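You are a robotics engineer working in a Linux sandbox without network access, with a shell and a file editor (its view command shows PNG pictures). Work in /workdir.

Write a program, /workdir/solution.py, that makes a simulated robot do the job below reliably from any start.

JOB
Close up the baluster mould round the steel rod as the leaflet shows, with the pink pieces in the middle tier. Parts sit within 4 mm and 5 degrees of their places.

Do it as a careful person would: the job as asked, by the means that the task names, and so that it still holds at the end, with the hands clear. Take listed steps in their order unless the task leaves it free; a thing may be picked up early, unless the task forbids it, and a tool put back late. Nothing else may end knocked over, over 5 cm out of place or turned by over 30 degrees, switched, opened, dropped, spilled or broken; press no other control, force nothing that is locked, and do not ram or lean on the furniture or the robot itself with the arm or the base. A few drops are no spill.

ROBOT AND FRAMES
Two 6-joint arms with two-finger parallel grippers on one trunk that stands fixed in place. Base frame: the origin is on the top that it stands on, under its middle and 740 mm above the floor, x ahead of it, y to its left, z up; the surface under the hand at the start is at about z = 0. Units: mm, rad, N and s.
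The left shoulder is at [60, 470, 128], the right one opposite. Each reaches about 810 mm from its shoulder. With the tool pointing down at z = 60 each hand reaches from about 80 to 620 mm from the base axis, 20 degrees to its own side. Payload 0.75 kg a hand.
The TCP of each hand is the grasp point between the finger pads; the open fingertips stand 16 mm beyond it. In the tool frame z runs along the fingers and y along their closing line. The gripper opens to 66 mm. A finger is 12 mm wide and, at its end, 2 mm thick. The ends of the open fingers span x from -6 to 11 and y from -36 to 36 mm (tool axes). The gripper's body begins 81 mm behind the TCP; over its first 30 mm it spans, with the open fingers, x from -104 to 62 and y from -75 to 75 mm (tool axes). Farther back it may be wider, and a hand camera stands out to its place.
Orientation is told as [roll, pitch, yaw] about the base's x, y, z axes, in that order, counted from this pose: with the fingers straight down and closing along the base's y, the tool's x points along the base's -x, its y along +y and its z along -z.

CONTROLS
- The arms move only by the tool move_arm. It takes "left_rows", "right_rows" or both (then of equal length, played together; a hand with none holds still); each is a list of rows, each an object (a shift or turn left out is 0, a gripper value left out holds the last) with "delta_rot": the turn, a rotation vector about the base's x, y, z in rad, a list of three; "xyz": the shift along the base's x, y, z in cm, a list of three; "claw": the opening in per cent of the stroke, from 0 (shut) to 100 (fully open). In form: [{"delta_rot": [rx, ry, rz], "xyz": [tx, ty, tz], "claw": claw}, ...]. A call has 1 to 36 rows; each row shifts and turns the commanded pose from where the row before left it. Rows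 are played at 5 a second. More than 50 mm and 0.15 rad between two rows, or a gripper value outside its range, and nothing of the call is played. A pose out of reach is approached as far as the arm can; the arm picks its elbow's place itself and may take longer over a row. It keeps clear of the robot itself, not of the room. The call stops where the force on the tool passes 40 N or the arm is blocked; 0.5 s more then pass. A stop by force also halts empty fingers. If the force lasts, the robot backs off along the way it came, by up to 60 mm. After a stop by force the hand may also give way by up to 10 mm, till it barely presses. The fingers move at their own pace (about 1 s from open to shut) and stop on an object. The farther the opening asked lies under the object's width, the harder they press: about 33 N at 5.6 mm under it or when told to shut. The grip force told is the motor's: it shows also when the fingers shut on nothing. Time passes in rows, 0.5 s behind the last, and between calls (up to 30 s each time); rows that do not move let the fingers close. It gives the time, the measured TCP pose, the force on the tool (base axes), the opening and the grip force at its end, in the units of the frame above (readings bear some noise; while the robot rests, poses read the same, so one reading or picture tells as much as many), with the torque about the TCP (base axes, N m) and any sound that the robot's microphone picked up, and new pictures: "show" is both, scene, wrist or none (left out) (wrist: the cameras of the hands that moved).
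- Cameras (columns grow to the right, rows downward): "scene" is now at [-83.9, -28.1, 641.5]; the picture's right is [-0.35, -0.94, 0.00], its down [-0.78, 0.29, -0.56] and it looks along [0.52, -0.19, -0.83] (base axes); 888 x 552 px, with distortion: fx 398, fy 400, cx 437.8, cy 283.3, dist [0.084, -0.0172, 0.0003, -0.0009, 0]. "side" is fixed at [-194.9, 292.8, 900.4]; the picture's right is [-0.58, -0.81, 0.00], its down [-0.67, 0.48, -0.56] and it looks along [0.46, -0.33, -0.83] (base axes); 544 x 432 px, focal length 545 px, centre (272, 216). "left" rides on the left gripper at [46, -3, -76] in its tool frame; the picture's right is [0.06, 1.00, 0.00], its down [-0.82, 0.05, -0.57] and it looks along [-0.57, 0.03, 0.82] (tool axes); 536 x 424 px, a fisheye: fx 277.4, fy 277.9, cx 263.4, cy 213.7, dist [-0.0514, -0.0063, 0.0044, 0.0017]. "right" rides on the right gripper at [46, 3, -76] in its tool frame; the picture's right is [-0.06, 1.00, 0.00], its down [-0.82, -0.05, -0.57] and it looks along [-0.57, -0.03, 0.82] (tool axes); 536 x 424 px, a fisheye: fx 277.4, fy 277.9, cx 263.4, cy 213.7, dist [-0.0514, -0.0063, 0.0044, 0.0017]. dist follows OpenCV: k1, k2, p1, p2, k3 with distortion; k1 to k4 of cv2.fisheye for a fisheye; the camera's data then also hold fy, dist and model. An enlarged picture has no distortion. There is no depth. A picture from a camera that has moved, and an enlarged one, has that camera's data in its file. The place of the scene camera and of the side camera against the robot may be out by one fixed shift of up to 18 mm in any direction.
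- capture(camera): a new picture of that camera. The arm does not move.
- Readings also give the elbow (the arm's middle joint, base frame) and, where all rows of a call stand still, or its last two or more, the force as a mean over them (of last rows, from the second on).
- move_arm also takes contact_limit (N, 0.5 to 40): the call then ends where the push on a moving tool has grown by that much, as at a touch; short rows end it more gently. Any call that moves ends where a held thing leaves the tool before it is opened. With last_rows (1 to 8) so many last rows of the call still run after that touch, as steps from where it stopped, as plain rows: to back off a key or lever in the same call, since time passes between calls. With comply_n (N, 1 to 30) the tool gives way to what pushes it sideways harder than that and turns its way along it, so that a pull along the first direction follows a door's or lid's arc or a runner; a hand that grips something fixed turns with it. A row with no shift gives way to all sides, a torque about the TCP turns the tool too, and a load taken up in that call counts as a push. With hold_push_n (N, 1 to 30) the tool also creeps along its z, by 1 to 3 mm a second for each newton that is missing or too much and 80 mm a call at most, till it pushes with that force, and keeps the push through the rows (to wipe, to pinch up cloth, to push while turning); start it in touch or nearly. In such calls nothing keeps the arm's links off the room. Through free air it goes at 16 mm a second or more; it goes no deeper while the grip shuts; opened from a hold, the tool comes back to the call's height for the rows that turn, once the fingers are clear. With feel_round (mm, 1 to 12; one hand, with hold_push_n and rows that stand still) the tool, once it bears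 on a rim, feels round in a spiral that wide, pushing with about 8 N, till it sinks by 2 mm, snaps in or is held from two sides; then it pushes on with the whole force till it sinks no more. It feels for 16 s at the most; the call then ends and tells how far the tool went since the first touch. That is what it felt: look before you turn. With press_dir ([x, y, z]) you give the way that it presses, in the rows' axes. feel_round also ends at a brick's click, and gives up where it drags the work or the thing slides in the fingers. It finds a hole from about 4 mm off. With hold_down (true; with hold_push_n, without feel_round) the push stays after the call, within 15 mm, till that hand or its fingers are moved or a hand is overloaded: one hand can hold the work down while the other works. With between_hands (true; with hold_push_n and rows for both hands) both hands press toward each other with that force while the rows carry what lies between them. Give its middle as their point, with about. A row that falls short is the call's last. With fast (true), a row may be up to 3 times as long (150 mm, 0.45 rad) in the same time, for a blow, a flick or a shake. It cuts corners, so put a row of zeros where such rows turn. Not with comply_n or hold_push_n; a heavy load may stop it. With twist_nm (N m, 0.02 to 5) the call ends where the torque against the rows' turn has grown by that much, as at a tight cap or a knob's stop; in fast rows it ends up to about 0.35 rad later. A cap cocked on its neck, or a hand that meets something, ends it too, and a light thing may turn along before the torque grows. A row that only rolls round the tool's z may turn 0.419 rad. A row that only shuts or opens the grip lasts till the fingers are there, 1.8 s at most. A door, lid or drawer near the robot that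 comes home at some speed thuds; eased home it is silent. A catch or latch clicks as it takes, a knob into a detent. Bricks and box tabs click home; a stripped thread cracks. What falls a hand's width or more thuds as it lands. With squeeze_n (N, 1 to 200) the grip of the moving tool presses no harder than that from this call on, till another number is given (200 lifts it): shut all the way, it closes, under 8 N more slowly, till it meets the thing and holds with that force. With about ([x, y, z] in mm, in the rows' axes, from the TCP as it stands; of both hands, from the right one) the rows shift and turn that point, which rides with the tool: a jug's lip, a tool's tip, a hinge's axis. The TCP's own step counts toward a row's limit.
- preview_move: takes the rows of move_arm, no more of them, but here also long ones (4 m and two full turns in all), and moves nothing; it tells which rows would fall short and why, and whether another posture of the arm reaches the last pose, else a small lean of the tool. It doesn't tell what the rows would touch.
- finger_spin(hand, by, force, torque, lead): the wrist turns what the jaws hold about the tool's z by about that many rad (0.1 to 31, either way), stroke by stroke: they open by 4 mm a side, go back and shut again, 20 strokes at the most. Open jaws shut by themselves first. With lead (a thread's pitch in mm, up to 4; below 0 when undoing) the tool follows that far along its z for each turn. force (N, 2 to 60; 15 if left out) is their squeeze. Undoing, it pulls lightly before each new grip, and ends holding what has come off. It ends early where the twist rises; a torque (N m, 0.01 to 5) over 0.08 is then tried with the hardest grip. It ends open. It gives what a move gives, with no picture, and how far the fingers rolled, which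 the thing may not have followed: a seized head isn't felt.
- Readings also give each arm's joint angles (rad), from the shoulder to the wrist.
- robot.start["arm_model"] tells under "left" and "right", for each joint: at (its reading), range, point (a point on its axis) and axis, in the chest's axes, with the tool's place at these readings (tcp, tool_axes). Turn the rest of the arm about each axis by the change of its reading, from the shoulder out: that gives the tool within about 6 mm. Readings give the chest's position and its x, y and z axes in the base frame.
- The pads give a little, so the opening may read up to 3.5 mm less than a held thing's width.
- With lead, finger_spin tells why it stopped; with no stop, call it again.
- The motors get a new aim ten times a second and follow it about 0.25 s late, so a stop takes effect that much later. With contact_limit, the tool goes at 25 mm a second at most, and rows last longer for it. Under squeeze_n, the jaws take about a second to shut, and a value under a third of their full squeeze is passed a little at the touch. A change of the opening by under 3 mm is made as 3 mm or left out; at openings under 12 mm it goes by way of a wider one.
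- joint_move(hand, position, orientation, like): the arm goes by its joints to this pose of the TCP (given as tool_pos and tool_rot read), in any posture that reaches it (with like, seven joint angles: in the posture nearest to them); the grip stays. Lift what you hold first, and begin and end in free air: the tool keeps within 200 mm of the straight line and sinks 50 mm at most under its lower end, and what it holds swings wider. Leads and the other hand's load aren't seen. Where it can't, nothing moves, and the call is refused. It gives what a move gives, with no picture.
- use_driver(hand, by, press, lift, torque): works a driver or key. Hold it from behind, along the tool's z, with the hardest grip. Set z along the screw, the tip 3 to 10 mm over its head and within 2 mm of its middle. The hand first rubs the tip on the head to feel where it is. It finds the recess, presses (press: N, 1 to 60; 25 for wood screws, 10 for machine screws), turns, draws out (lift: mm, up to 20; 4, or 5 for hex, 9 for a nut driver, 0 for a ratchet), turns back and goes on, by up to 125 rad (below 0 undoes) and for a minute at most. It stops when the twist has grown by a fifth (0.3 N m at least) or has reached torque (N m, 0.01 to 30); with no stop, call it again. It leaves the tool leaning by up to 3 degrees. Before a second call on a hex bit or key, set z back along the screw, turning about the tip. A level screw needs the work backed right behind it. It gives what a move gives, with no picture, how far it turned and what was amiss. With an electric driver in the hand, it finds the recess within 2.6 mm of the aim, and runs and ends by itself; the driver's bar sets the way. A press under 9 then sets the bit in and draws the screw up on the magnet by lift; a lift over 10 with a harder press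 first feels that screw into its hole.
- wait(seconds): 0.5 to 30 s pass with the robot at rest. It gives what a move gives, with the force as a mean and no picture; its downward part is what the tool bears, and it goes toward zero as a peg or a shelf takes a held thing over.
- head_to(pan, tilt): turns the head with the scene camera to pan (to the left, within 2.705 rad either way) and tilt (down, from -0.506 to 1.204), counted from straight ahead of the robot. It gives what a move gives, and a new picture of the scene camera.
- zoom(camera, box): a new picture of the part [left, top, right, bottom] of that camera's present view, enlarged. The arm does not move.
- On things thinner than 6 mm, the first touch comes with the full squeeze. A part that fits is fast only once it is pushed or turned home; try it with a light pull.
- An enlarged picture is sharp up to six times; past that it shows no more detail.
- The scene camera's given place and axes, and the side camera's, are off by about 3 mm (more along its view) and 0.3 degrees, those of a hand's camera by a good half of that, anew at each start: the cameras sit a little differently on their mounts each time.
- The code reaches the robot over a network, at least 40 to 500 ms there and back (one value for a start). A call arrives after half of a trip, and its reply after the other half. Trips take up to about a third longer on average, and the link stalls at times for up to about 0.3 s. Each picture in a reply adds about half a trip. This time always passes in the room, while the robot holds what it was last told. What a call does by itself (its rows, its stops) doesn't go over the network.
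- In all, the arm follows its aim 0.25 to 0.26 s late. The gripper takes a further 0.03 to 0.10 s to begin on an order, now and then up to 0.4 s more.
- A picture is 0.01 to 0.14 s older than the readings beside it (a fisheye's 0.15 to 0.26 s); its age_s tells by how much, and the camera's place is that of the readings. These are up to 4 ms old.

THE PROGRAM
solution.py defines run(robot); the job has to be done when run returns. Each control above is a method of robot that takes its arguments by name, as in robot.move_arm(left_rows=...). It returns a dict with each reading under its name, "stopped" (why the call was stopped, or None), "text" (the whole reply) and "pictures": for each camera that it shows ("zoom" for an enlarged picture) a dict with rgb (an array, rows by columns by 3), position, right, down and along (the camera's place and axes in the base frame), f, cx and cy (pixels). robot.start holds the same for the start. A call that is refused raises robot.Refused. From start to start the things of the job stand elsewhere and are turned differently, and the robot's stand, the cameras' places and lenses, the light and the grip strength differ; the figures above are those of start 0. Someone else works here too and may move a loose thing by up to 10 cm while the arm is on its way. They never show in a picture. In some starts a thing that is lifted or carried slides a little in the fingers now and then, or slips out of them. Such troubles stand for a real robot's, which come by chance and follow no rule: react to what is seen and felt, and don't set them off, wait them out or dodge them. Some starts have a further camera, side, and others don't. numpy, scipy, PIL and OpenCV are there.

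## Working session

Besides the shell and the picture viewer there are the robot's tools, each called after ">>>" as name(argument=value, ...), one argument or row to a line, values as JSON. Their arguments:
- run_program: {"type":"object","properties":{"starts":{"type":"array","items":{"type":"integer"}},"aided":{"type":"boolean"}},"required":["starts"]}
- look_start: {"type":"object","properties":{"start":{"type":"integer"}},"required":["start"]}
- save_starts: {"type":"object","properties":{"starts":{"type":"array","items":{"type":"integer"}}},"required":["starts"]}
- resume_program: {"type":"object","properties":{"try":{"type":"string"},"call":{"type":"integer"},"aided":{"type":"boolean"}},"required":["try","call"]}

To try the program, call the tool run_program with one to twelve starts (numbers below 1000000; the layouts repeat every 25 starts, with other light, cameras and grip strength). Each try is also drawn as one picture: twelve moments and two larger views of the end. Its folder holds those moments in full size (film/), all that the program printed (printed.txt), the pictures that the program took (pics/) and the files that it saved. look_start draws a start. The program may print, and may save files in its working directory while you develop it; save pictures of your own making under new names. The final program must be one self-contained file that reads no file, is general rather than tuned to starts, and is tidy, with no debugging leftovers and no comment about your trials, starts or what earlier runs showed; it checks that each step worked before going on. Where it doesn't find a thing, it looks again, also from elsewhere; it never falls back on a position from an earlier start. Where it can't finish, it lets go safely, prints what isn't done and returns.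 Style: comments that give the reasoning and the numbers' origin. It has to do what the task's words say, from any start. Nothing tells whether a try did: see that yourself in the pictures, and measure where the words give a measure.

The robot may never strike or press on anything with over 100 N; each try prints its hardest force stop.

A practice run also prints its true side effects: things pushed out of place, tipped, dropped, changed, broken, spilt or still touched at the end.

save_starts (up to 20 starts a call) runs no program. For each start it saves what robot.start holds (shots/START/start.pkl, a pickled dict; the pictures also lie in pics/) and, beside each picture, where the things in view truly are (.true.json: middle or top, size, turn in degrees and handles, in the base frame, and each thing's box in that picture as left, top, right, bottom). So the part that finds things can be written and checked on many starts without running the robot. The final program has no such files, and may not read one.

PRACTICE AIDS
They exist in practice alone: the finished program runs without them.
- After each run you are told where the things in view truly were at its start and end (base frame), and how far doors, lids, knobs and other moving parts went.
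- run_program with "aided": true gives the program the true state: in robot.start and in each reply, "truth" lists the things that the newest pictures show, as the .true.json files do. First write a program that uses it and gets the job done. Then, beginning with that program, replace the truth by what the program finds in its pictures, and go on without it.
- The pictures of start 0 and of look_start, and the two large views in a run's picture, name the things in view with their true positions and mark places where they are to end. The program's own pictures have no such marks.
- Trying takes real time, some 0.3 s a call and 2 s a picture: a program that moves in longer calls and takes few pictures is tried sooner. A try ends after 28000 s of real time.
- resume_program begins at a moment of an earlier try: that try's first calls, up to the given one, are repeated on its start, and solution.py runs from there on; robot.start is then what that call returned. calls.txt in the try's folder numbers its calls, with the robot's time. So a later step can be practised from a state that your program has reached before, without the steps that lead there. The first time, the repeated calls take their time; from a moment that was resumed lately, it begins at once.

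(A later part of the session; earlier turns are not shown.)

```bash
cd /workdir && cat dev/c_vision.py dev/d_kin.py
```

```text
# ----------------------------------------------------------------------------- pictures
# Hue (degrees), saturation and value of each paint, in a picture scaled so that the table is grey at 1.
PAINTS = {
    "white": ((-60, 300), (0, 0.13), (1.35, 9)),
    "paper": ((-60, 300), (0, 0.13), (1.5, 9)),
    "pink": ((-14, 11), (0.17, 0.6), (0.7, 9)),
    "orange": ((8, 29), (0.63, 1), (0.4, 9)),
    "brown": ((13, 31), (0.33, 0.63), (0.4, 1.5)),
    "yellow": ((32, 58), (0.3, 1), (0.6, 9)),
    "green": ((100, 160), (0.14, 1), (0.3, 9)),
    "blue": ((198, 238), (0.18, 1), (0.3, 9)),
    "steel": ((-60, 300), (0, 0.3), (0.55, 9)),
}


def table_grey(rgb):
    """The table fills most of a wide picture, so the middle of the dull pixels gives the camera's cast."""
    hsv = cv2.cvtColor(np.ascontiguousarray(rgb[..., :3]), cv2.COLOR_RGB2HSV)
    return np.median(rgb[(hsv[..., 1] < 70) & (hsv[..., 2] > 58) & (hsv[..., 2] < 150)][:, :3], 0)


class View:
    """One picture and its camera. `frame` moves the camera's told place into the frame worked in."""

    def __init__(self, picture, frame=np.eye(4), grey=(96, 88, 84)):
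        axes = np.stack([picture[k] for k in ("right", "down", "along")], 1)
        self.T = frame @ pose(picture["position"], Rotation.from_matrix(axes).as_matrix())
        self.focal = np.array([picture["f"], picture.get("fy", picture["f"])])
        self.centre = np.array([picture["cx"], picture["cy"]]) - 0.5  # pixel centres count from 0
        self.dist = np.asarray(picture.get("dist", np.zeros(5)), float)
        self.fisheye = picture.get("model") == "fisheye"
        self.rgb = np.ascontiguousarray(picture["rgb"][..., :3])
        self.size = np.array(self.rgb.shape[1::-1])
        self.smooth = cv2.GaussianBlur(self.rgb.astype(np.float32), (0, 0), 0.8)
        self.hsv = cv2.cvtColor(self.smooth / np.float32(grey), cv2.COLOR_RGB2HSV)
        self.hsv[..., 0] = (self.hsv[..., 0] + 60) % 360 - 60
        self.gaps = {}

    @property
    def eye(self):
        return self.T[:3, 3]

    def moved(self, move):
        view = copy.copy(self)
        view.T = move @ self.T
        return view

    def paint(self, colour):
        low, high = np.array(PAINTS[colour], float).T
        return cv2.inRange(self.hsv, low, high) > 0

    def edge_gaps(self, colour):
        """For each of 8 directions, every pixel's distance from the nearest such edge that borders this paint."""
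        if colour not in self.gaps:
            dx, dy = (cv2.Sobel(self.smooth, cv2.CV_32F, *d) for d in ((1, 0), (0, 1)))
            channel = (dx * dx + dy * dy).argmax(-1)[..., None]
            dx, dy = (np.take_along_axis(d, channel, -1)[..., 0] for d in (dx, dy))
            edges = cv2.Canny(dx.astype(np.int16), dy.astype(np.int16), 12, 24, L2gradient=True) > 0
            painted = cv2.morphologyEx(self.paint(colour).astype(np.uint8), cv2.MORPH_OPEN, np.ones((2, 2)))
            edges &= cv2.dilate(painted, np.ones((9, 9))) > 0
            angle = np.arctan2(dy, dx)
            kinds = [edges & (abs(wrap(angle - k * np.pi / 8, np.pi)) < 0.35) for k in range(8)]
            self.gaps[colour] = np.stack([cv2.distanceTransform((~e).astype(np.uint8), cv2.DIST_L2, 3) for e in kinds])
        return self.gaps[colour]

    def project(self, points):
        q = (points - self.eye) @ self.T[:3, :3]
        k = self.dist
        if self.fisheye:
            r = np.maximum(radius_of(q), 1e-9)
            t = np.arctan2(r, q[..., 2])
            s = np.minimum(t * t, 2.0)
            xy = q[..., :2] * (t * (1 + s * (k[0] + s * (k[1] + s * (k[2] + s * k[3])))) / r)[..., None]
        else:
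            xy = q[..., :2] / np.maximum(q[..., 2:], 1.0)
            x, y = xy[..., 0], xy[..., 1]
            s = np.minimum(x * x + y * y, 3.0)
            skew = np.stack([2 * k[2] * x * y + k[3] * (s + 2 * x * x), 2 * k[3] * x * y + k[2] * (s + 2 * y * y)], -1)
            xy = xy * (1 + s * (k[0] + s * (k[1] + s * k[4])))[..., None] + skew
        return xy * self.focal + self.centre

    def shows(self, pixels, margin=4):
        inside = np.all((pixels > margin) & (pixels < self.size - 1 - margin), -1)
        if self.fisheye:  # the lens draws a circle as wide as the picture
            inside &= np.linalg.norm(pixels - self.centre, axis=-1) < self.size[0] / 2 - margin
        return inside

    def rays(self, pixels):
        K = np.array([[self.focal[0], 0, self.centre[0]], [0, self.focal[1], self.centre[1]], [0, 0, 1]])
        undo = cv2.fisheye.undistortPoints if self.fisheye else cv2.undistortPoints
        xy = undo(np.asarray(pixels, float).reshape(-1, 1, 2), K, self.dist)[:, 0]
        return np.c_[xy, np.ones(len(xy))] @ self.T[:3, :3].T

    def on_level(self, pixels, z):
        rays = self.rays(pixels)
        return self.eye + rays * (z - self.eye[2]) / np.minimum(rays[:, 2:], -1e-3)

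    def scale(self, point):
        """Pixels a millimetre at this point."""
        return self.focal[0] / norm(point - self.eye)


def sample(image, pixels):
    grid = pixels.reshape(len(pixels), -1, 2).astype(np.float32)
    values = cv2.remap(image, grid[..., 0], grid[..., 1], cv2.INTER_LINEAR, borderMode=cv2.BORDER_REPLICATE)
    return values.reshape(pixels.shape[:-1] + image.shape[2:])


RAY_STEPS = np.r_[0.6, 1.2, 2, 3, np.arange(4.5, 30, 1.5), np.arange(30, 130, 3.0), np.arange(130, 320, 5.0)]


def unhidden(points, eye, bodies):
    """Which points no body, given as (shape, pose), hides from the eye."""
    rays = eye - points
    length = np.linalg.norm(rays, axis=1, keepdims=True)
    path = points[:, None] + rays[:, None] * np.minimum(RAY_STEPS / length, 0.85)[..., None]
    free = np.ones(len(points), bool)
    for shape, T in bodies:
        local = apply(inv(T), path)
        near = np.sum((local - shape.middle) ** 2, -1) < (shape.reach + 1) ** 2
        hit = np.zeros(near.shape, bool)
        hit[near] = shape.solid(local[near])
        free &= ~hit.any(1)
    return free


class Edges:
    """The edges of a part that one view can see, with how they move in the picture when the part does."""

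    def __init__(self, view, shape, T, others, about):
        points, tangents = shape.edges(apply(inv(T), view.eye))
        world = apply(T, points)
        keep = view.shows(view.project(world))
        keep[keep] = unhidden(world[keep], view.eye, [(shape, T)] + list(others))
        world, tangents = world[keep], tangents[keep] @ T[:3, :3].T
        along = view.project(world + 0.5 * tangents) - view.project(world - 0.5 * tangents)
        length = np.linalg.norm(along, axis=1)
        clear = length > 0.25 * view.scale(about)  # an edge seen end on tells nothing
        self.view, self.local, world = view, points[keep][clear], world[clear]
        self.pixels = view.project(world)
        self.along = along[clear] / length[clear, None]
        self.normal = self.along @ np.array([[0.0, 1.0], [-1.0, 0.0]])
        shift = np.stack([view.project(world + 0.5 * e) - view.project(world - 0.5 * e) for e in np.eye(3)], -1)
        self.motion = np.concatenate([shift, np.cross((world - about)[:, None], shift)], -1)
        self.across = np.einsum("nk,nkj->nj", self.normal, self.motion)

    def peaks(self, span):
        """Colour steps within `span` pixels across each edge point: their offsets, and weights from 0 to 1."""
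        offsets = np.arange(-span - 2, span + 3, dtype=float)
        grid = (self.pixels[:, None, None] + offsets[:, None, None] * self.normal[:, None, None]
                + np.array([-3, -1.5, 0, 1.5, 3])[:, None] * self.along[:, None, None])
        profile = sample(self.view.smooth, grid).mean(2)
        slope = np.linalg.norm(profile[:, 2:] - profile[:, :-2], axis=-1)
        before, here, after = slope[:, :-2], slope[:, 1:-1], slope[:, 2:]
        top = (here > before) & (here >= after)
        fine = 0.5 * (before - after) / np.minimum(before - 2 * here + after, -1e-6)
        # Grain and the table's streaks give steps of up to about 6 grey levels.
        return offsets[2:-2] + np.where(top, fine, 0), np.where(top, here ** 4 / (here ** 4 + 8.0 ** 4), 0)


class Fit:
    """A part's pose, the share of its visible edges that the picture bears out, and their number."""

    def __init__(self, T, support=0.0, count=0):
        self.T, self.support, self.count = T, support, count

    def good(self, least=0.62):
        """A right fit has 0.7 to 0.9 of its edges borne out; the rest are too faint to see."""
        return self.support >= least and self.count >= 20


def spread(shift, turn_degrees):
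    """How far a guess may be off along and about x, y, z (one sigma)."""
    return np.maximum(np.r_[np.broadcast_to(shift, 3), np.radians(np.broadcast_to(turn_degrees, 3))], 1e-5)


def refine(sights, about, sigma, drift=0.0, widths=(3.0, 2.0, 1.4, 1.0)):
    """Pull edges onto the nearest colour steps, by up to two rigid moves round the point `about`.

    A sight is (view, shape, pose, what may hide it, signs). The signs say how each move shifts that shape against
    that camera: +1 for the move of the part itself, -1 for the move of the hand that carries the camera.
    `sigma` holds the moves softly to zero, or to -`drift`. Returns the moves and a Fit for each sight.
    """
    moves = [np.eye(4)] * (len(sigma) // 6)
    fits = [Fit(sight[2]) for sight in sights]
    for width in widths:
        seen = []
        for fit, (view, shape, T, others, signs) in zip(fits, sights):
            for move, sign in zip(moves, signs):
                T = {1: move, 0: np.eye(4), -1: inv(move)}[sign] @ T
            edges = Edges(view, shape, T, others, about)
            fit.support, fit.count = 0.0, len(edges.pixels)
            if fit.count:
                seen.append((fit, np.kron(signs, edges.across), *edges.peaks(int(3 * width) + 1)))
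        step = np.zeros(len(sigma))
        for _ in range(8):
            stiffness, pull = np.diag(sigma ** -2.0), -(drift + step) / sigma ** 2
            for fit, J, offsets, strength in seen:
                miss = offsets - (J @ step)[:, None]
                likely = strength * np.exp(-0.5 * (miss / width) ** 2)
                best = np.arange(len(J)), likely.argmax(1)
                weighted = J.T * likely[best] / 1.5 ** 2  # points on one edge share their error: 1.5 pixels each
                stiffness, pull = stiffness + weighted @ J, pull + weighted @ miss[best]
                fit.support = float(likely[best].mean())
            step += np.linalg.solve(stiffness, pull)
        moves = [nudged(move, part, about) for move, part in zip(moves, step.reshape(-1, 6))]
        drift = drift + step
    return moves, fits


def polish(view, shape, T, sigma, others=(), drift=0.0, widths=(3.0, 2.0, 1.4, 1.0)):
    """`refine` for one part in one picture."""
    (move,), (fit,) = refine([(view, shape, T, others, (1,))], apply(T, shape.middle), sigma, drift, widths)
    fit.T = move @ T
    return fit


def search(view, shape, guess, sigma, others=(), pivot=None):
    """Find the part round a rough guess: an annealed swarm of poses on the edge maps, then `refine`.

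    The guess's turn is uncertain about `pivot`, which for a hand's camera is the hand and not the part.
    """
    about = apply(guess, shape.middle)
    edges = Edges(view, shape, guess, others, about)
    if len(edges.pixels) < 12:
        return Fit(guess)
    rng = np.random.default_rng(len(edges.pixels))
    some = rng.permutation(len(edges.pixels))[:160]
    pixels, motion = edges.pixels[some], edges.motion[some].reshape(-1, 6)
    kind = np.round(np.arctan2(edges.normal[some, 1], edges.normal[some, 0]) * 8 / np.pi).astype(int) % 8
    gaps = view.edge_gaps(shape.colour)
    root = np.diag(sigma)
    if pivot is not None:
        root[:3, 3:] = np.cross(root[3:, 3:].T, about - pivot).T
    # Stir the swarm by equal amounts in the picture, whichever way the pose changes.
    stiffness = root.T @ motion.T @ motion @ root / len(pixels)

    def merit(swarm, width):
        at = pixels + (swarm @ root.T @ motion.T).reshape(len(swarm), -1, 2)
        u, v = np.moveaxis(np.clip(np.round(at), 0, view.size - 1).astype(int), -1, 0)
        return (1 / (1 + (gaps[kind, v, u] / width) ** 2)).mean(1) - 0.004 * (swarm ** 2).sum(1)

    swarm = rng.normal(size=(4000, 6)) * 1.2
    swarm[0] = 0
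    first = np.clip(0.3 * np.sqrt(np.trace(stiffness)), 3, 14)
    widths = np.geomspace(first, 1.8, 9)
    score = merit(swarm, first)
    tribes = []
    while len(tribes) < 6 and score.max() > -9:
        tribes.append(swarm[score.argmax()])
        apart = swarm - tribes[-1]
        score[np.einsum("ni,ij,nj->n", apart, stiffness, apart) < (1.5 * first) ** 2] = -10
    found = []
    for leader in tribes:
        kin = leader[None]
        for width in widths:
            stir = np.linalg.cholesky(np.linalg.inv(stiffness / (0.55 * width) ** 2 + 4 * np.eye(6)))
            kin = np.r_[kin, kin[rng.integers(len(kin), size=300)] + rng.normal(size=(300, 6)) @ stir.T]
            score = merit(kin, width)
            kin = kin[np.argsort(-score)[:10]]
        found.append((score.max(), kin[0]))
    found.sort(key=lambda f: -f[0])
    loose = np.sqrt((root ** 2).sum(1))
    fits = [polish(view, shape, nudged(guess, root @ step, about), loose, others, root @ step, (4, 3, 2, 1.4, 1))
            for _, step in found[:3]]
    return max(fits, key=lambda fit: fit.support)


def sightings(view, shape, stances, within):
    """Rough poses of a part in a wide picture, best first: its silhouette is slid over its paint.

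    `stances` are the poses tried, all round the origin; `within` tells which places on the table count.
    """
    rim = 300
    mask = view.paint(shape.colour)
    if shape.colour == "white":  # in an arm's shadow white is no brighter than the lit table, so compare it nearby
        value = view.hsv[..., 2]
        mask = (view.hsv[..., 1] < 0.13) & (value > 1.35 / 80 * cv2.medianBlur(np.uint8(value * 80), 81).clip(55))
    if shape.colour == "paper":  # fill in the drawings
        mask = cv2.morphologyEx(mask.astype(np.uint8), cv2.MORPH_CLOSE, np.ones((1, 45)))
    mask = np.pad(mask.astype(np.float32), rim, constant_values=0.4)  # beyond the picture speaks neither way
    level = apply(stances[0], shape.middle)[2]
    cell = int(np.clip(0.7 * shape.reach, 24, 60))
    found = []
    for u in range(0, view.size[0], cell):
        for v in range(0, view.size[1], cell):
            centre = view.on_level([u + cell / 2, v + cell / 2], level)[0]
            if (mask[rim + v:rim + v + cell, rim + u:rim + u + cell] > 0.5).mean() < 0.08 or not within(centre, 100):
                continue
            for stance in stances:
                middle = apply(stance, shape.middle)
                T = shifted(stance, (centre - middle) * [1, 1, 0])
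                pixels = np.round(view.project(apply(T, shape.filling))).astype(int)
                low, high = pixels.min(0) - 6, pixels.max(0) + 7
                slide = int(0.75 * cell)
                window = mask[max(rim + low[1] - slide, 0):rim + high[1] + slide,
                              max(rim + low[0] - slide, 0):rim + high[0] + slide]
                if window.shape != tuple(high - low + 2 * slide)[::-1]:
                    continue
                inside = np.zeros((high - low)[::-1], np.uint8)
                inside[tuple((pixels - low).T[::-1])] = 1
                inside = cv2.morphologyEx(inside, cv2.MORPH_CLOSE, np.ones((5, 5)))
                around = cv2.dilate(inside, np.ones((9, 9))) - inside
                weights = inside / inside.sum() - 0.8 * around / around.sum()  # a neighbour may fill a bit of the rim
                score = cv2.matchTemplate(window, weights.astype(np.float32), cv2.TM_CCORR)
                _, best, _, at = cv2.minMaxLoc(score)
                middle = apply(T, shape.middle)
                there = view.on_level(view.project(middle) + at - slide, middle[2])[0]
                if best > 0.3 and within(there, 0):
                    found.append((best, shifted(T, there - middle)))
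    return sorted(found, key=lambda f: -f[0])


class Head:
    """The scene camera. `frame` takes out the error of its told place, once the base has been seen."""

    def __init__(self, robot):
        self.robot, self.frame = robot, np.eye(4)
        self.picture = robot.start["pictures"]["scene"]
        self.home = self.angles = tuple(robot.start["head pan, tilt"])
        self.grey = table_grey(self.picture["rgb"])

    @property
    def last(self):
        return View(self.picture, self.frame, self.grey)

    def wide(self):
        self.picture = self.robot.capture(camera="scene")["pictures"]["scene"]
        return self.last

    def turn(self, pan, tilt):
        self.picture = self.robot.head_to(pan=float(pan), tilt=float(tilt))["pictures"]["scene"]
        self.angles = (pan, tilt)

    def close(self, shape, T):
        """An enlarged picture round a part: six times, which is still sharp, or as much as holds the part."""
        view = self.last
        pixels = view.project(apply(T, shape.points))
        low, high = pixels.min(0) - 14, pixels.max(0) + 14
        size = np.round(view.size * np.clip(((high - low) / view.size).max(), 1 / 6, 1))
        corner = np.round(np.clip((low + high - size) / 2, 0, view.size - size))
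        reply = self.robot.zoom(camera="scene", box=[int(v) for v in np.r_[corner, corner + size]])
        return View(reply["pictures"]["zoom"], self.frame, self.grey)


# ----------------------------------------------------------------------------- arms
FINGERS_DOWN = np.diag([-1.0, 1.0, -1.0])


class Chain:
    """An arm's kinematics: waist, shoulder, elbow and a wrist whose three axes meet. Sizes from robot.start.

    All angles are zero with the arm straight up; the wrist is kept bent the way it is at the start.
    """

    def __init__(self, start, side):
        model = start["arm_model"][side]
        chest = pose(start["chest position"], np.array(start["chest axes"]).T)
        live = np.linalg.norm(model["axis"], axis=1) > 0.5  # the third of the seven joints is a dummy
        _, self.shoulder, elbow, _, wrist, _ = apply(chest, np.array(model["point"])[live])
        tool = chest @ pose(model["tcp"], Rotation.from_matrix(np.array(model["tool_axes"]).T).as_matrix())
        self.upper, self.fore, self.hand = norm(elbow - self.shoulder), norm(wrist - elbow), norm(tool[:3, 3] - wrist)
        zero = (self.inverse(tool) - np.array(model["at"])[live]) * [0, 1, 1, 0, 1, 0]
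        self.limits = np.array(model["range"])[live] + zero[:, None]

    def links(self, q):
        """The elbow's and the wrist's places."""
        out = np.array([np.cos(q[0]), np.sin(q[0]), 0])
        elbow = self.shoulder + self.upper * (out * np.sin(q[1]) + UP * np.cos(q[1]))
        return elbow, elbow + self.fore * (out * np.sin(q[1] + q[2]) + UP * np.cos(q[1] + q[2]))

    def forward(self, q):
        R = (Rotation.from_euler("ZY", (q[0], q[1] + q[2])) * Rotation.from_euler("ZYZ", q[3:])).as_matrix()
        return pose(self.links(q)[1] + self.hand * R[:, 2], R)

    def inverse(self, T, near=np.zeros(6)):
        """Joint angles for a pose, within half a turn of `near`. Too far a pose gives the stretched arm."""
        to_wrist = T[:3, 3] - self.hand * T[:3, 2] - self.shoulder
        cosine = (to_wrist @ to_wrist - self.upper ** 2 - self.fore ** 2) / (2 * self.upper * self.fore)
        bend = np.arccos(np.clip(cosine, -1, 1))
        lean = (np.arctan2(radius_of(to_wrist), to_wrist[2])
                - np.arctan2(self.fore * np.sin(bend), self.upper + self.fore * np.cos(bend)))
        heading = np.arctan2(to_wrist[1], to_wrist[0])
        W = Rotation.from_euler("ZY", (heading, lean + bend)).as_matrix().T @ T[:3, :3]
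        wrist = np.arctan2(W[1, 2], W[0, 2]), np.arccos(np.clip(W[2, 2], -1, 1)), np.arctan2(W[2, 1], -W[2, 0])
        return near + wrap(np.r_[heading, lean, bend, wrist] - near)

    def slack(self, q):
        """How far (rad) a posture is from a joint's stop, a straight elbow or wrist, or the wrist over the waist.

        Near the last three, small steps of the tool take large steps of the joints.
        """
        over_waist = radius_of(self.links(q)[1] - self.shoulder) / 200 - 0.4
        stops = min((q - self.limits[:, 0]).min(), (self.limits[:, 1] - q).min())
        return min(stops, q[2] - 0.25, q[4] - 0.15, over_waist)
```

```bash
cd /workdir && cat dev/e_arm.py dev/f_plan.py
```

```text
class Unfinished(Exception):
    """A step that can't be done."""


class Setback(Exception):
    """Something went wrong that a fresh look and another try may mend."""


class Dropped(Setback):
    """The part has left the fingers."""


class Friction:
    """How far each joint trails its command: `middle` plus or minus `half`, by the way it last slid.

    Both drift with posture and load, so a small Kalman filter per joint follows them.
    """

    HALF = np.array([2, 16, 5, 2, 2, 1]) * 1e-3  # rad, from slow steps to and fro
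    NOISE = np.array([1.2, 1.5, 2, 2.5, 2.5, 2.5]) * 1e-3

    def __init__(self):
        self.state = np.c_[np.zeros(6), self.HALF]
        self.doubt = np.array([np.diag([0.008, 0.35 * h]) ** 2 for h in self.HALF])

    def lead(self, way):
        return self.state[:, 0] + way * self.state[:, 1]

    def unsettle(self, middle, half=0.0):
        self.doubt[:, 0, 0] += np.square(middle)
        self.doubt[:, 1, 1] += np.square(half * self.HALF)

    def learn(self, way, lag, travel):
        self.unsettle(0.0008 + 0.02 * np.minimum(travel, 0.3), 0.04 + 0.5 * np.minimum(travel, 0.3))
        for j in np.flatnonzero(way):
            h = np.array([1.0, way[j]])
            gain = self.doubt[j] @ h / (h @ self.doubt[j] @ h + self.NOISE[j] ** 2)
            self.state[j] += gain * (lag[j] - h @ self.state[j])
            self.doubt[j] -= np.outer(gain, h @ self.doubt[j])
        self.state[:, 1] = np.clip(self.state[:, 1], 0.2 * self.HALF, 2.2 * self.HALF)


class Arm:
    """One arm. `read` is the tool's pose by the motors, `true` the same corrected by the last pictures."""

    def __init__(self, robot, side):
        self.robot, self.side = robot, side
        self.chain = Chain(robot.start, side)
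        self.friction = Friction()
        self.q = np.zeros(6)
        self.held = None  # the pose of the part in the fingers, in the tool frame
        self.error = np.zeros(6)
        self.note(robot.start)
        self.command = self.read
        self.grey = table_grey(robot.start["pictures"][side]["rgb"])

    def note(self, reply):
        turn = Rotation.from_euler("xyz", reply[self.side + "_tool_rot"]).as_matrix()
        self.read = pose(reply[self.side + "_tool_pos"], turn @ FINGERS_DOWN)
        self.q = self.chain.inverse(self.read, self.q)
        self.opening = reply[self.side + "_opening"]
        self.squeeze = reply[self.side + "_finger_force"]
        self.reply = reply

    @property
    def true(self):
        return self.corrected(self.read)

    def corrected(self, read):
        return nudged(read, self.error, read[:3, 3])

    def to_read(self, true):
        return nudged(true, -self.error, true[:3, 3])

    def is_at(self, true):
        self.error = between(self.read, true)

    def play(self, commands, gap=None, **options):
        """Send the commanded joint angles as rows; a step too long for one row is split."""
        rows, poses = [], []
        last = self.command
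        for q in commands:
            goal = self.chain.forward(q)
            step = between(last, goal)
            count = int(max(norm(step[:3]) / 48, norm(step[3:]) / 0.145)) + 1
            for k in range(count):
                rows.append({"xyz": (step[:3] / count / 10).tolist(), "delta_rot": (step[3:] / count).tolist()})
                poses.append(blend(last, goal, (k + 1) / count))
            last = goal
        if gap is not None:
            rows[0]["claw"] = float(np.clip(gap / 0.66, 0, 100))
        for first in range(0, len(rows), 36):
            reply = self.robot.move_arm(**{self.side + "_rows": rows[first:first + 36]}, **options)
            self.note(reply)
            self.command = poses[first:first + 36][-1]
            if reply["stopped"]:
                print(f"{self.side} arm stopped: {reply['stopped']}")
                self.command = self.read
                self.friction.unsettle(0.02)
            if self.held is not None and self.opening < 2:
                raise Dropped("the part left the fingers")
            if reply["stopped"]:
                return False
        return True

    def follow(self, path, gap=None, learn=True, rest=True, **options):
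        """Go through the joint angles of `path`, leading each joint by its friction."""
        began, last, way, commands = self.q, self.q, np.zeros(6), []
        for q in path:
            moving = abs(q - last) > 0.0005
            way = np.where(moving, np.sign(q - last), way)
            last = np.where(moving, q, last)
            commands.append(q + self.friction.lead(way))
        peak = commands[-1]
        commands += [peak]
        if rest:  # a joint left at the edge of its friction band creeps on; in the middle it stays put
            commands += [peak, path[-1] + self.friction.lead(0.3 * way)]
        done = self.play(commands, gap, **options)
        if done and learn:
            self.friction.learn(way, peak - self.q, abs(self.q - began))
        return done

    def joints(self, true, near=np.zeros(6)):
        return self.chain.inverse(self.to_read(true), near)

    def line(self, true, pace):
        """Joint angles along the straight way to a pose, `pace` mm a row."""
        start, path = self.true, [self.q]
        step = between(start, true)
        count = int(max(norm(step[:3]), 250 * norm(step[3:])) / pace) + 1
        for k in range(count):
            path.append(self.joints(blend(start, true, (k + 1) / count), path[-1]))
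        return path[1:]

    def sweep(self, postures, gap=None):
        """Go by the joints through `postures`: 28 mm or 0.13 rad a row, with a pause that keeps each corner."""
        path = [self.q]
        for q in postures:
            step = between(self.chain.forward(path[-1]), self.chain.forward(q))
            count = int(max(norm(step[:3]) / 28, abs(q - path[-1]).max() / 0.13, abs(q - path[-1])[0] / 0.07)) + 1
            path += list(np.linspace(path[-1], q, count + 1)[1:]) + [q]
        return self.follow(path[1:], gap)

    def miss(self, true, point=(0, 0, 16)):
        """How far a point of the tool frame (mm) and the tool's turn (degrees) are from a pose."""
        return norm(apply(true, point) - apply(self.true, point)), np.degrees(norm(between(self.true, true)[3:]))

    def move(self, true, within=2.0, pace=20, point=(0, 0, 16), gap=None, tries=6):
        """Go straight to a pose, and correct till the readings have `point` that near its goal."""
        for _ in range(tries):
            if not self.follow(self.line(true, pace), gap):
                return False
            gap = None
            shift, turn = self.miss(true, point)
            if shift < within and turn < 0.25 + 0.3 * within:
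                return True
        return False

    def relax(self):
        """Take the spring out of the joints, so that the hand doesn't jump when it lets go."""
        self.play([self.q + self.friction.lead(0)] * 2)

    def grip(self, gap, **options):
        reply = self.robot.move_arm(**{self.side + "_rows": [{"claw": float(np.clip(gap / 0.66, 0, 100))}, {}]}, **options)
        self.note(reply)

    def view(self, picture):
        return View(picture, self.true @ inv(self.read), self.grey)

    def look(self):
        reply = self.robot.move_arm(**{self.side + "_rows": [{}]}, show="wrist")
        self.note(reply)
        return self.view(reply["pictures"][self.side])


# ----------------------------------------------------------------------------- planning
class Part:
    def __init__(self, name, shape, T):
        self.name, self.shape, self.T = name, shape, T

    @property
    def middle(self):
        return apply(self.T, self.shape.middle)


def bodies(parts):
    return [(part.shape, part.T) for part in parts]


class Room:
    """What an arm must keep off: the table, the robot's own stands and a box round each part."""

    # The camera's pole with its foot, and each arm's foot plate and turret, measured on pictures.
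    STANDS = [((-50, -50, 0), (50, 50, 70)), ((-60, -25, 0), (25, 25, 700))] + [
        ((60 - r, y - r, 0), (60 + r, y + r, top)) for y in (-470, 470) for r, top in ((100, 20), (65, 170))]

    def __init__(self, parts):
        boxes = [(np.eye(4), low, high) for low, high in self.STANDS]
        boxes += [(part.T, low, high) for part in parts for low, high in part.shape.boxes]
        self.frames = np.array([inv(T @ pose(np.add(low, high) / 2)) for T, low, high in boxes])
        self.halves = np.array([np.subtract(high, low) / 2 for _, low, high in boxes])

    def gaps(self, points):
        """Each point's distance from the nearest box; below zero inside one."""
        local = points @ self.frames[:, :3, :3].transpose(0, 2, 1) + self.frames[:, None, :3, 3]
        beyond = abs(local) - self.halves[:, None]
        return (np.linalg.norm(beyond.clip(0), axis=-1) + beyond.max(-1).clip(None, 0)).min(0)

    def clearance(self, arm, q, points):
        """The least room round the forearm (40 mm thick each way) and these points of the tool frame."""
        placed = apply(arm.corrected(arm.chain.forward(q)), points)
        forearm = np.linspace(*arm.chain.links(q), 12)
        return min(self.gaps(placed).min(), placed[:, 2].min(), self.gaps(forearm).min() - 40)


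BODY = Hand(0).body_points()


def hand_points(opening):
    return np.r_[Hand(opening).finger_points(), BODY]


def route(arm, goal, room, points, margin=28.0):
    """Postures that lead to `goal` as low as keeps `margin` of room: the readings may be 20 mm out on the way."""
    def least(a, b):
        count = int(abs(b - a).max() / 0.04) + 2
        return min(room.clearance(arm, q, points) for q in np.linspace(a, b, count))

    def raised(q, level, tuck):
        T = arm.chain.forward(q)
        inward = -np.array([np.cos(q[0]), np.sin(q[0]), 0])
        return arm.chain.inverse(shifted(T, UP * max(level - T[2, 3], 0) + inward * tuck), q)

    ends = (arm.q, goal)
    own = [min(margin, room.clearance(arm, q, points) - 2) for q in ends]
    lowest = min(arm.chain.forward(q)[2, 3] for q in ends)
    options = [(level, tuck) for level in np.arange(lowest, 400, 25) for tuck in (0, 50, 110, 180)]
    best = (-np.inf, None)
    for level, tuck in sorted(options, key=lambda option: option[0] + 0.6 * option[1]):
        vias = [raised(q, level, tuck) for q in ends]
        if any(arm.chain.slack(via) < min(0, arm.chain.slack(q) - 0.01) for q, via in zip(ends, vias)):
            continue
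        spare = least(*vias) - margin
        if spare > best[0]:
            spare = min([spare] + [least(q, via) - need for q, via, need in zip(ends, vias, own)])
        if spare >= 0:
            return vias + [goal]
        if spare > best[0] + 1:
            best = (spare, vias + [goal])
    if best[0] < -0.6 * margin:
        raise Setback(f"the {arm.side} arm finds no clear way")
    return best[1]


def leaning(tips, lean, camera_up, roll=0.0):
    """A grasp that closes along y with the fingertips at `tips`, the hand leaning toward +x by `lean` degrees."""
    R = rot([-np.radians(roll), 0, 0]) @ rot([0, np.radians(lean), 0]) @ FINGERS_DOWN
    if (lean >= 0) != camera_up:
        R = R @ rot(UP * np.pi)
    return pose(np.array(tips) - 16 * R[:, 2], R)


def turns(count):
    return [flat(0, 0, 0, 2 * np.pi * k / count) for k in range(count)]


class Handling:
    """How a kind of part is taken and put.

    grasps: (tool pose in the part's frame, cost). gap: the opening on the way in. width: what the opening reads
    in a good grip. alike: turns that leave the part looking the same. lift: how far it goes straight up when
    picked. steps: where it halts on the way to its seat, the last just above the rim that takes it.
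    """

    def __init__(self, grasps, gap, width, alike, lift, steps):
        self.grasps, self.gap, self.width, self.alike, self.lift = grasps, gap, width, alike, lift
        self.steps = steps


def half_handling(wall, roll):
    """A half is taken by the wall behind its cavity, since all its other faces are covered or 100 mm apart.

    The hand leans along the half, which takes the inner finger away from the rod. The tips go 12 mm down, 4 mm
    past the spigot.
    """
    grasps = [(leaning((-side * lean / 12, wall, 38), side * lean, up, roll), abs(lean - 33) / 20 + 0.8 * (not up))
              for side in (1, -1) for lean in (12, 20, 27, 33, 38, 43) for up in (True, False)]
    return Handling(grasps, 36, (16.5, 25), turns(1), 45, [(0, 8, 18), (0, 0, 10)])


def lug_handling():
    """A frame or the plate is taken across a lug; the tips stay 4 mm above the table."""
    grasps = [(leaning((69, 0, 4), lean, up), abs(lean - 25) / 30 + 0.2 * (not up))
              for lean in (0, 8, 16, 24, 32, 40) for up in (True, False)]
    return Handling(grasps, 42, (17, 23), turns(2), 40, [(0, 0, 22), (0, 0, 11)])


HANDLING = {
    WHITE: half_handling(33, 7),
    PINK: half_handling(34.5, 0),
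    FRAME: lug_handling(),
    PLATE: lug_handling(),
    SPOUT: Handling([(leaning((-lean / 8, 0, 20), lean, up), abs(lean - 25) / 30 + 0.5 * (not up))
                     for lean in (10, 20, 30, 40) for up in (True, False)],
                    66, (45, 53), turns(12), 40, [(0, 0, 24), (0, 0, 13)]),
    ROD: Handling([(leaning((-3, 0, height), lean, False), abs(lean - 40) / 20 + (height - 70) / 30)
                   for lean in (30, 35, 40, 45, 50) for height in (70, 80, 90)],
                  34, (3.5, 9), turns(12), 62, [(0, 0, 38), (0, 0, 27)]),
}
STANDOFF = 75  # mm back along the fingers, where the hand first looks at a part


class Plan:
    """Which arm takes which part how: `start` and `seat` are the part's poses as the grasp counts them."""

    def __init__(self, cost, arm, part, grasp, start, seat, entry):
        self.cost, self.arm, self.part, self.grasp = cost, arm, part, grasp
        self.start, self.seat, self.entry = start, seat, entry


def strain(arm, poses):
    """The cost of holding the hand at these poses, which follow one another, and the first posture."""
    postures = [arm.joints(poses[0])]
    for T in poses[1:]:
        postures.append(arm.joints(T, postures[-1]))
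    slack = min(map(arm.chain.slack, postures))
    return (np.inf if slack < 0.06 else 6 * max(0.3 - slack, 0)), postures


def crowding(room, arm, q, opening, target=None):
    """The cost of having little room round the fingers and the hand's body."""
    hand = arm.corrected(arm.chain.forward(q))
    fingers = room.gaps(apply(hand, Hand(opening).finger_points())).min()
    body = room.clearance(arm, q, BODY)
    if target is not None:
        body = min(body, Room([target]).gaps(apply(hand, BODY)).min())
    if fingers < 0.5 or body < 6:
        return np.inf
    return max(5 - fingers, 0) / 2.5 + max(10 - fingers, 0) / 20 + max(20 - body, 0) / 8


def entries(shape, seat):
    """Where a part may arrive, 30 mm or more clear of the stack, as shifts in its seat's frame."""
    if shape in (WHITE, PINK):  # from behind, since its cavity is open toward the rod
        return [(x, 48, 38) for x in (0, -45, 45)]
    return [(0, 0, 62)] if shape is ROD else [(0, 0, max(228 - seat[2, 3], 44))]  # the rod ends at 196


def ways_to_put(arm, shape, grasp, seat, room):
    """For one grasp: (cost, the seat turned as the grasp counts it, the entry, the posture there)."""
    way = HANDLING[shape]
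    for turn in way.alike:
        hand = seat @ turn @ grasp
        for entry in entries(shape, seat):
            halts = [seat @ pose(step) @ turn @ grasp for step in way.steps[::-1] + [entry]]
            cost, postures = strain(arm, [hand @ pose((0, 0, -50)), hand] + halts)
            if cost < np.inf:
                cost += crowding(room, arm, postures[1], np.mean(way.width) + 4) + 0.5 * abs(postures[1][3])
                yield cost + abs(entry[0]) / 300, seat @ turn, entry, postures[-1]


def ways_to_take(arm, part, grasp, room):
    """For one grasp: (cost, the part's pose turned as the grasp counts it, the posture there)."""
    way = HANDLING[part.shape]
    for turn in way.alike:
        hand = part.T @ turn @ grasp
        cost, postures = strain(arm, [hand @ pose((0, 0, -STANDOFF)), hand, shifted(hand, UP * way.lift)])
        if cost < np.inf:
            cost += crowding(room, arm, postures[1], way.gap, part) + 0.3 * abs(postures[1][3])
            cost += max(25 - room.clearance(arm, postures[0], hand_points(way.gap)), 0) / 5
            yield cost, part.T @ turn, postures[1]


def plans(arms, parts, seat, things):
    """Every way to bring one of these like parts to the seat, cheapest first."""
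    shape = parts[0].shape
    whole, rooms = Room(things), [Room([thing for thing in things if thing is not part]) for part in parts]
    found = []
    for arm in arms:
        for grasp, grasp_cost in HANDLING[shape].grasps:
            puts = list(ways_to_put(arm, shape, grasp, seat, whole))
            for part, room in zip(parts, rooms) if puts else ():
                for take_cost, start, q in ways_to_take(arm, part, grasp, room):
                    costs = [put[0] + 0.25 * abs(put[3] - q).max() for put in puts]
                    _, end, entry, _ = puts[np.argmin(costs)]
                    found.append(Plan(grasp_cost + take_cost + min(costs), arm, part, grasp, start, end, entry))
    return sorted((plan for plan in found if plan.cost < np.inf), key=lambda plan: plan.cost)
```

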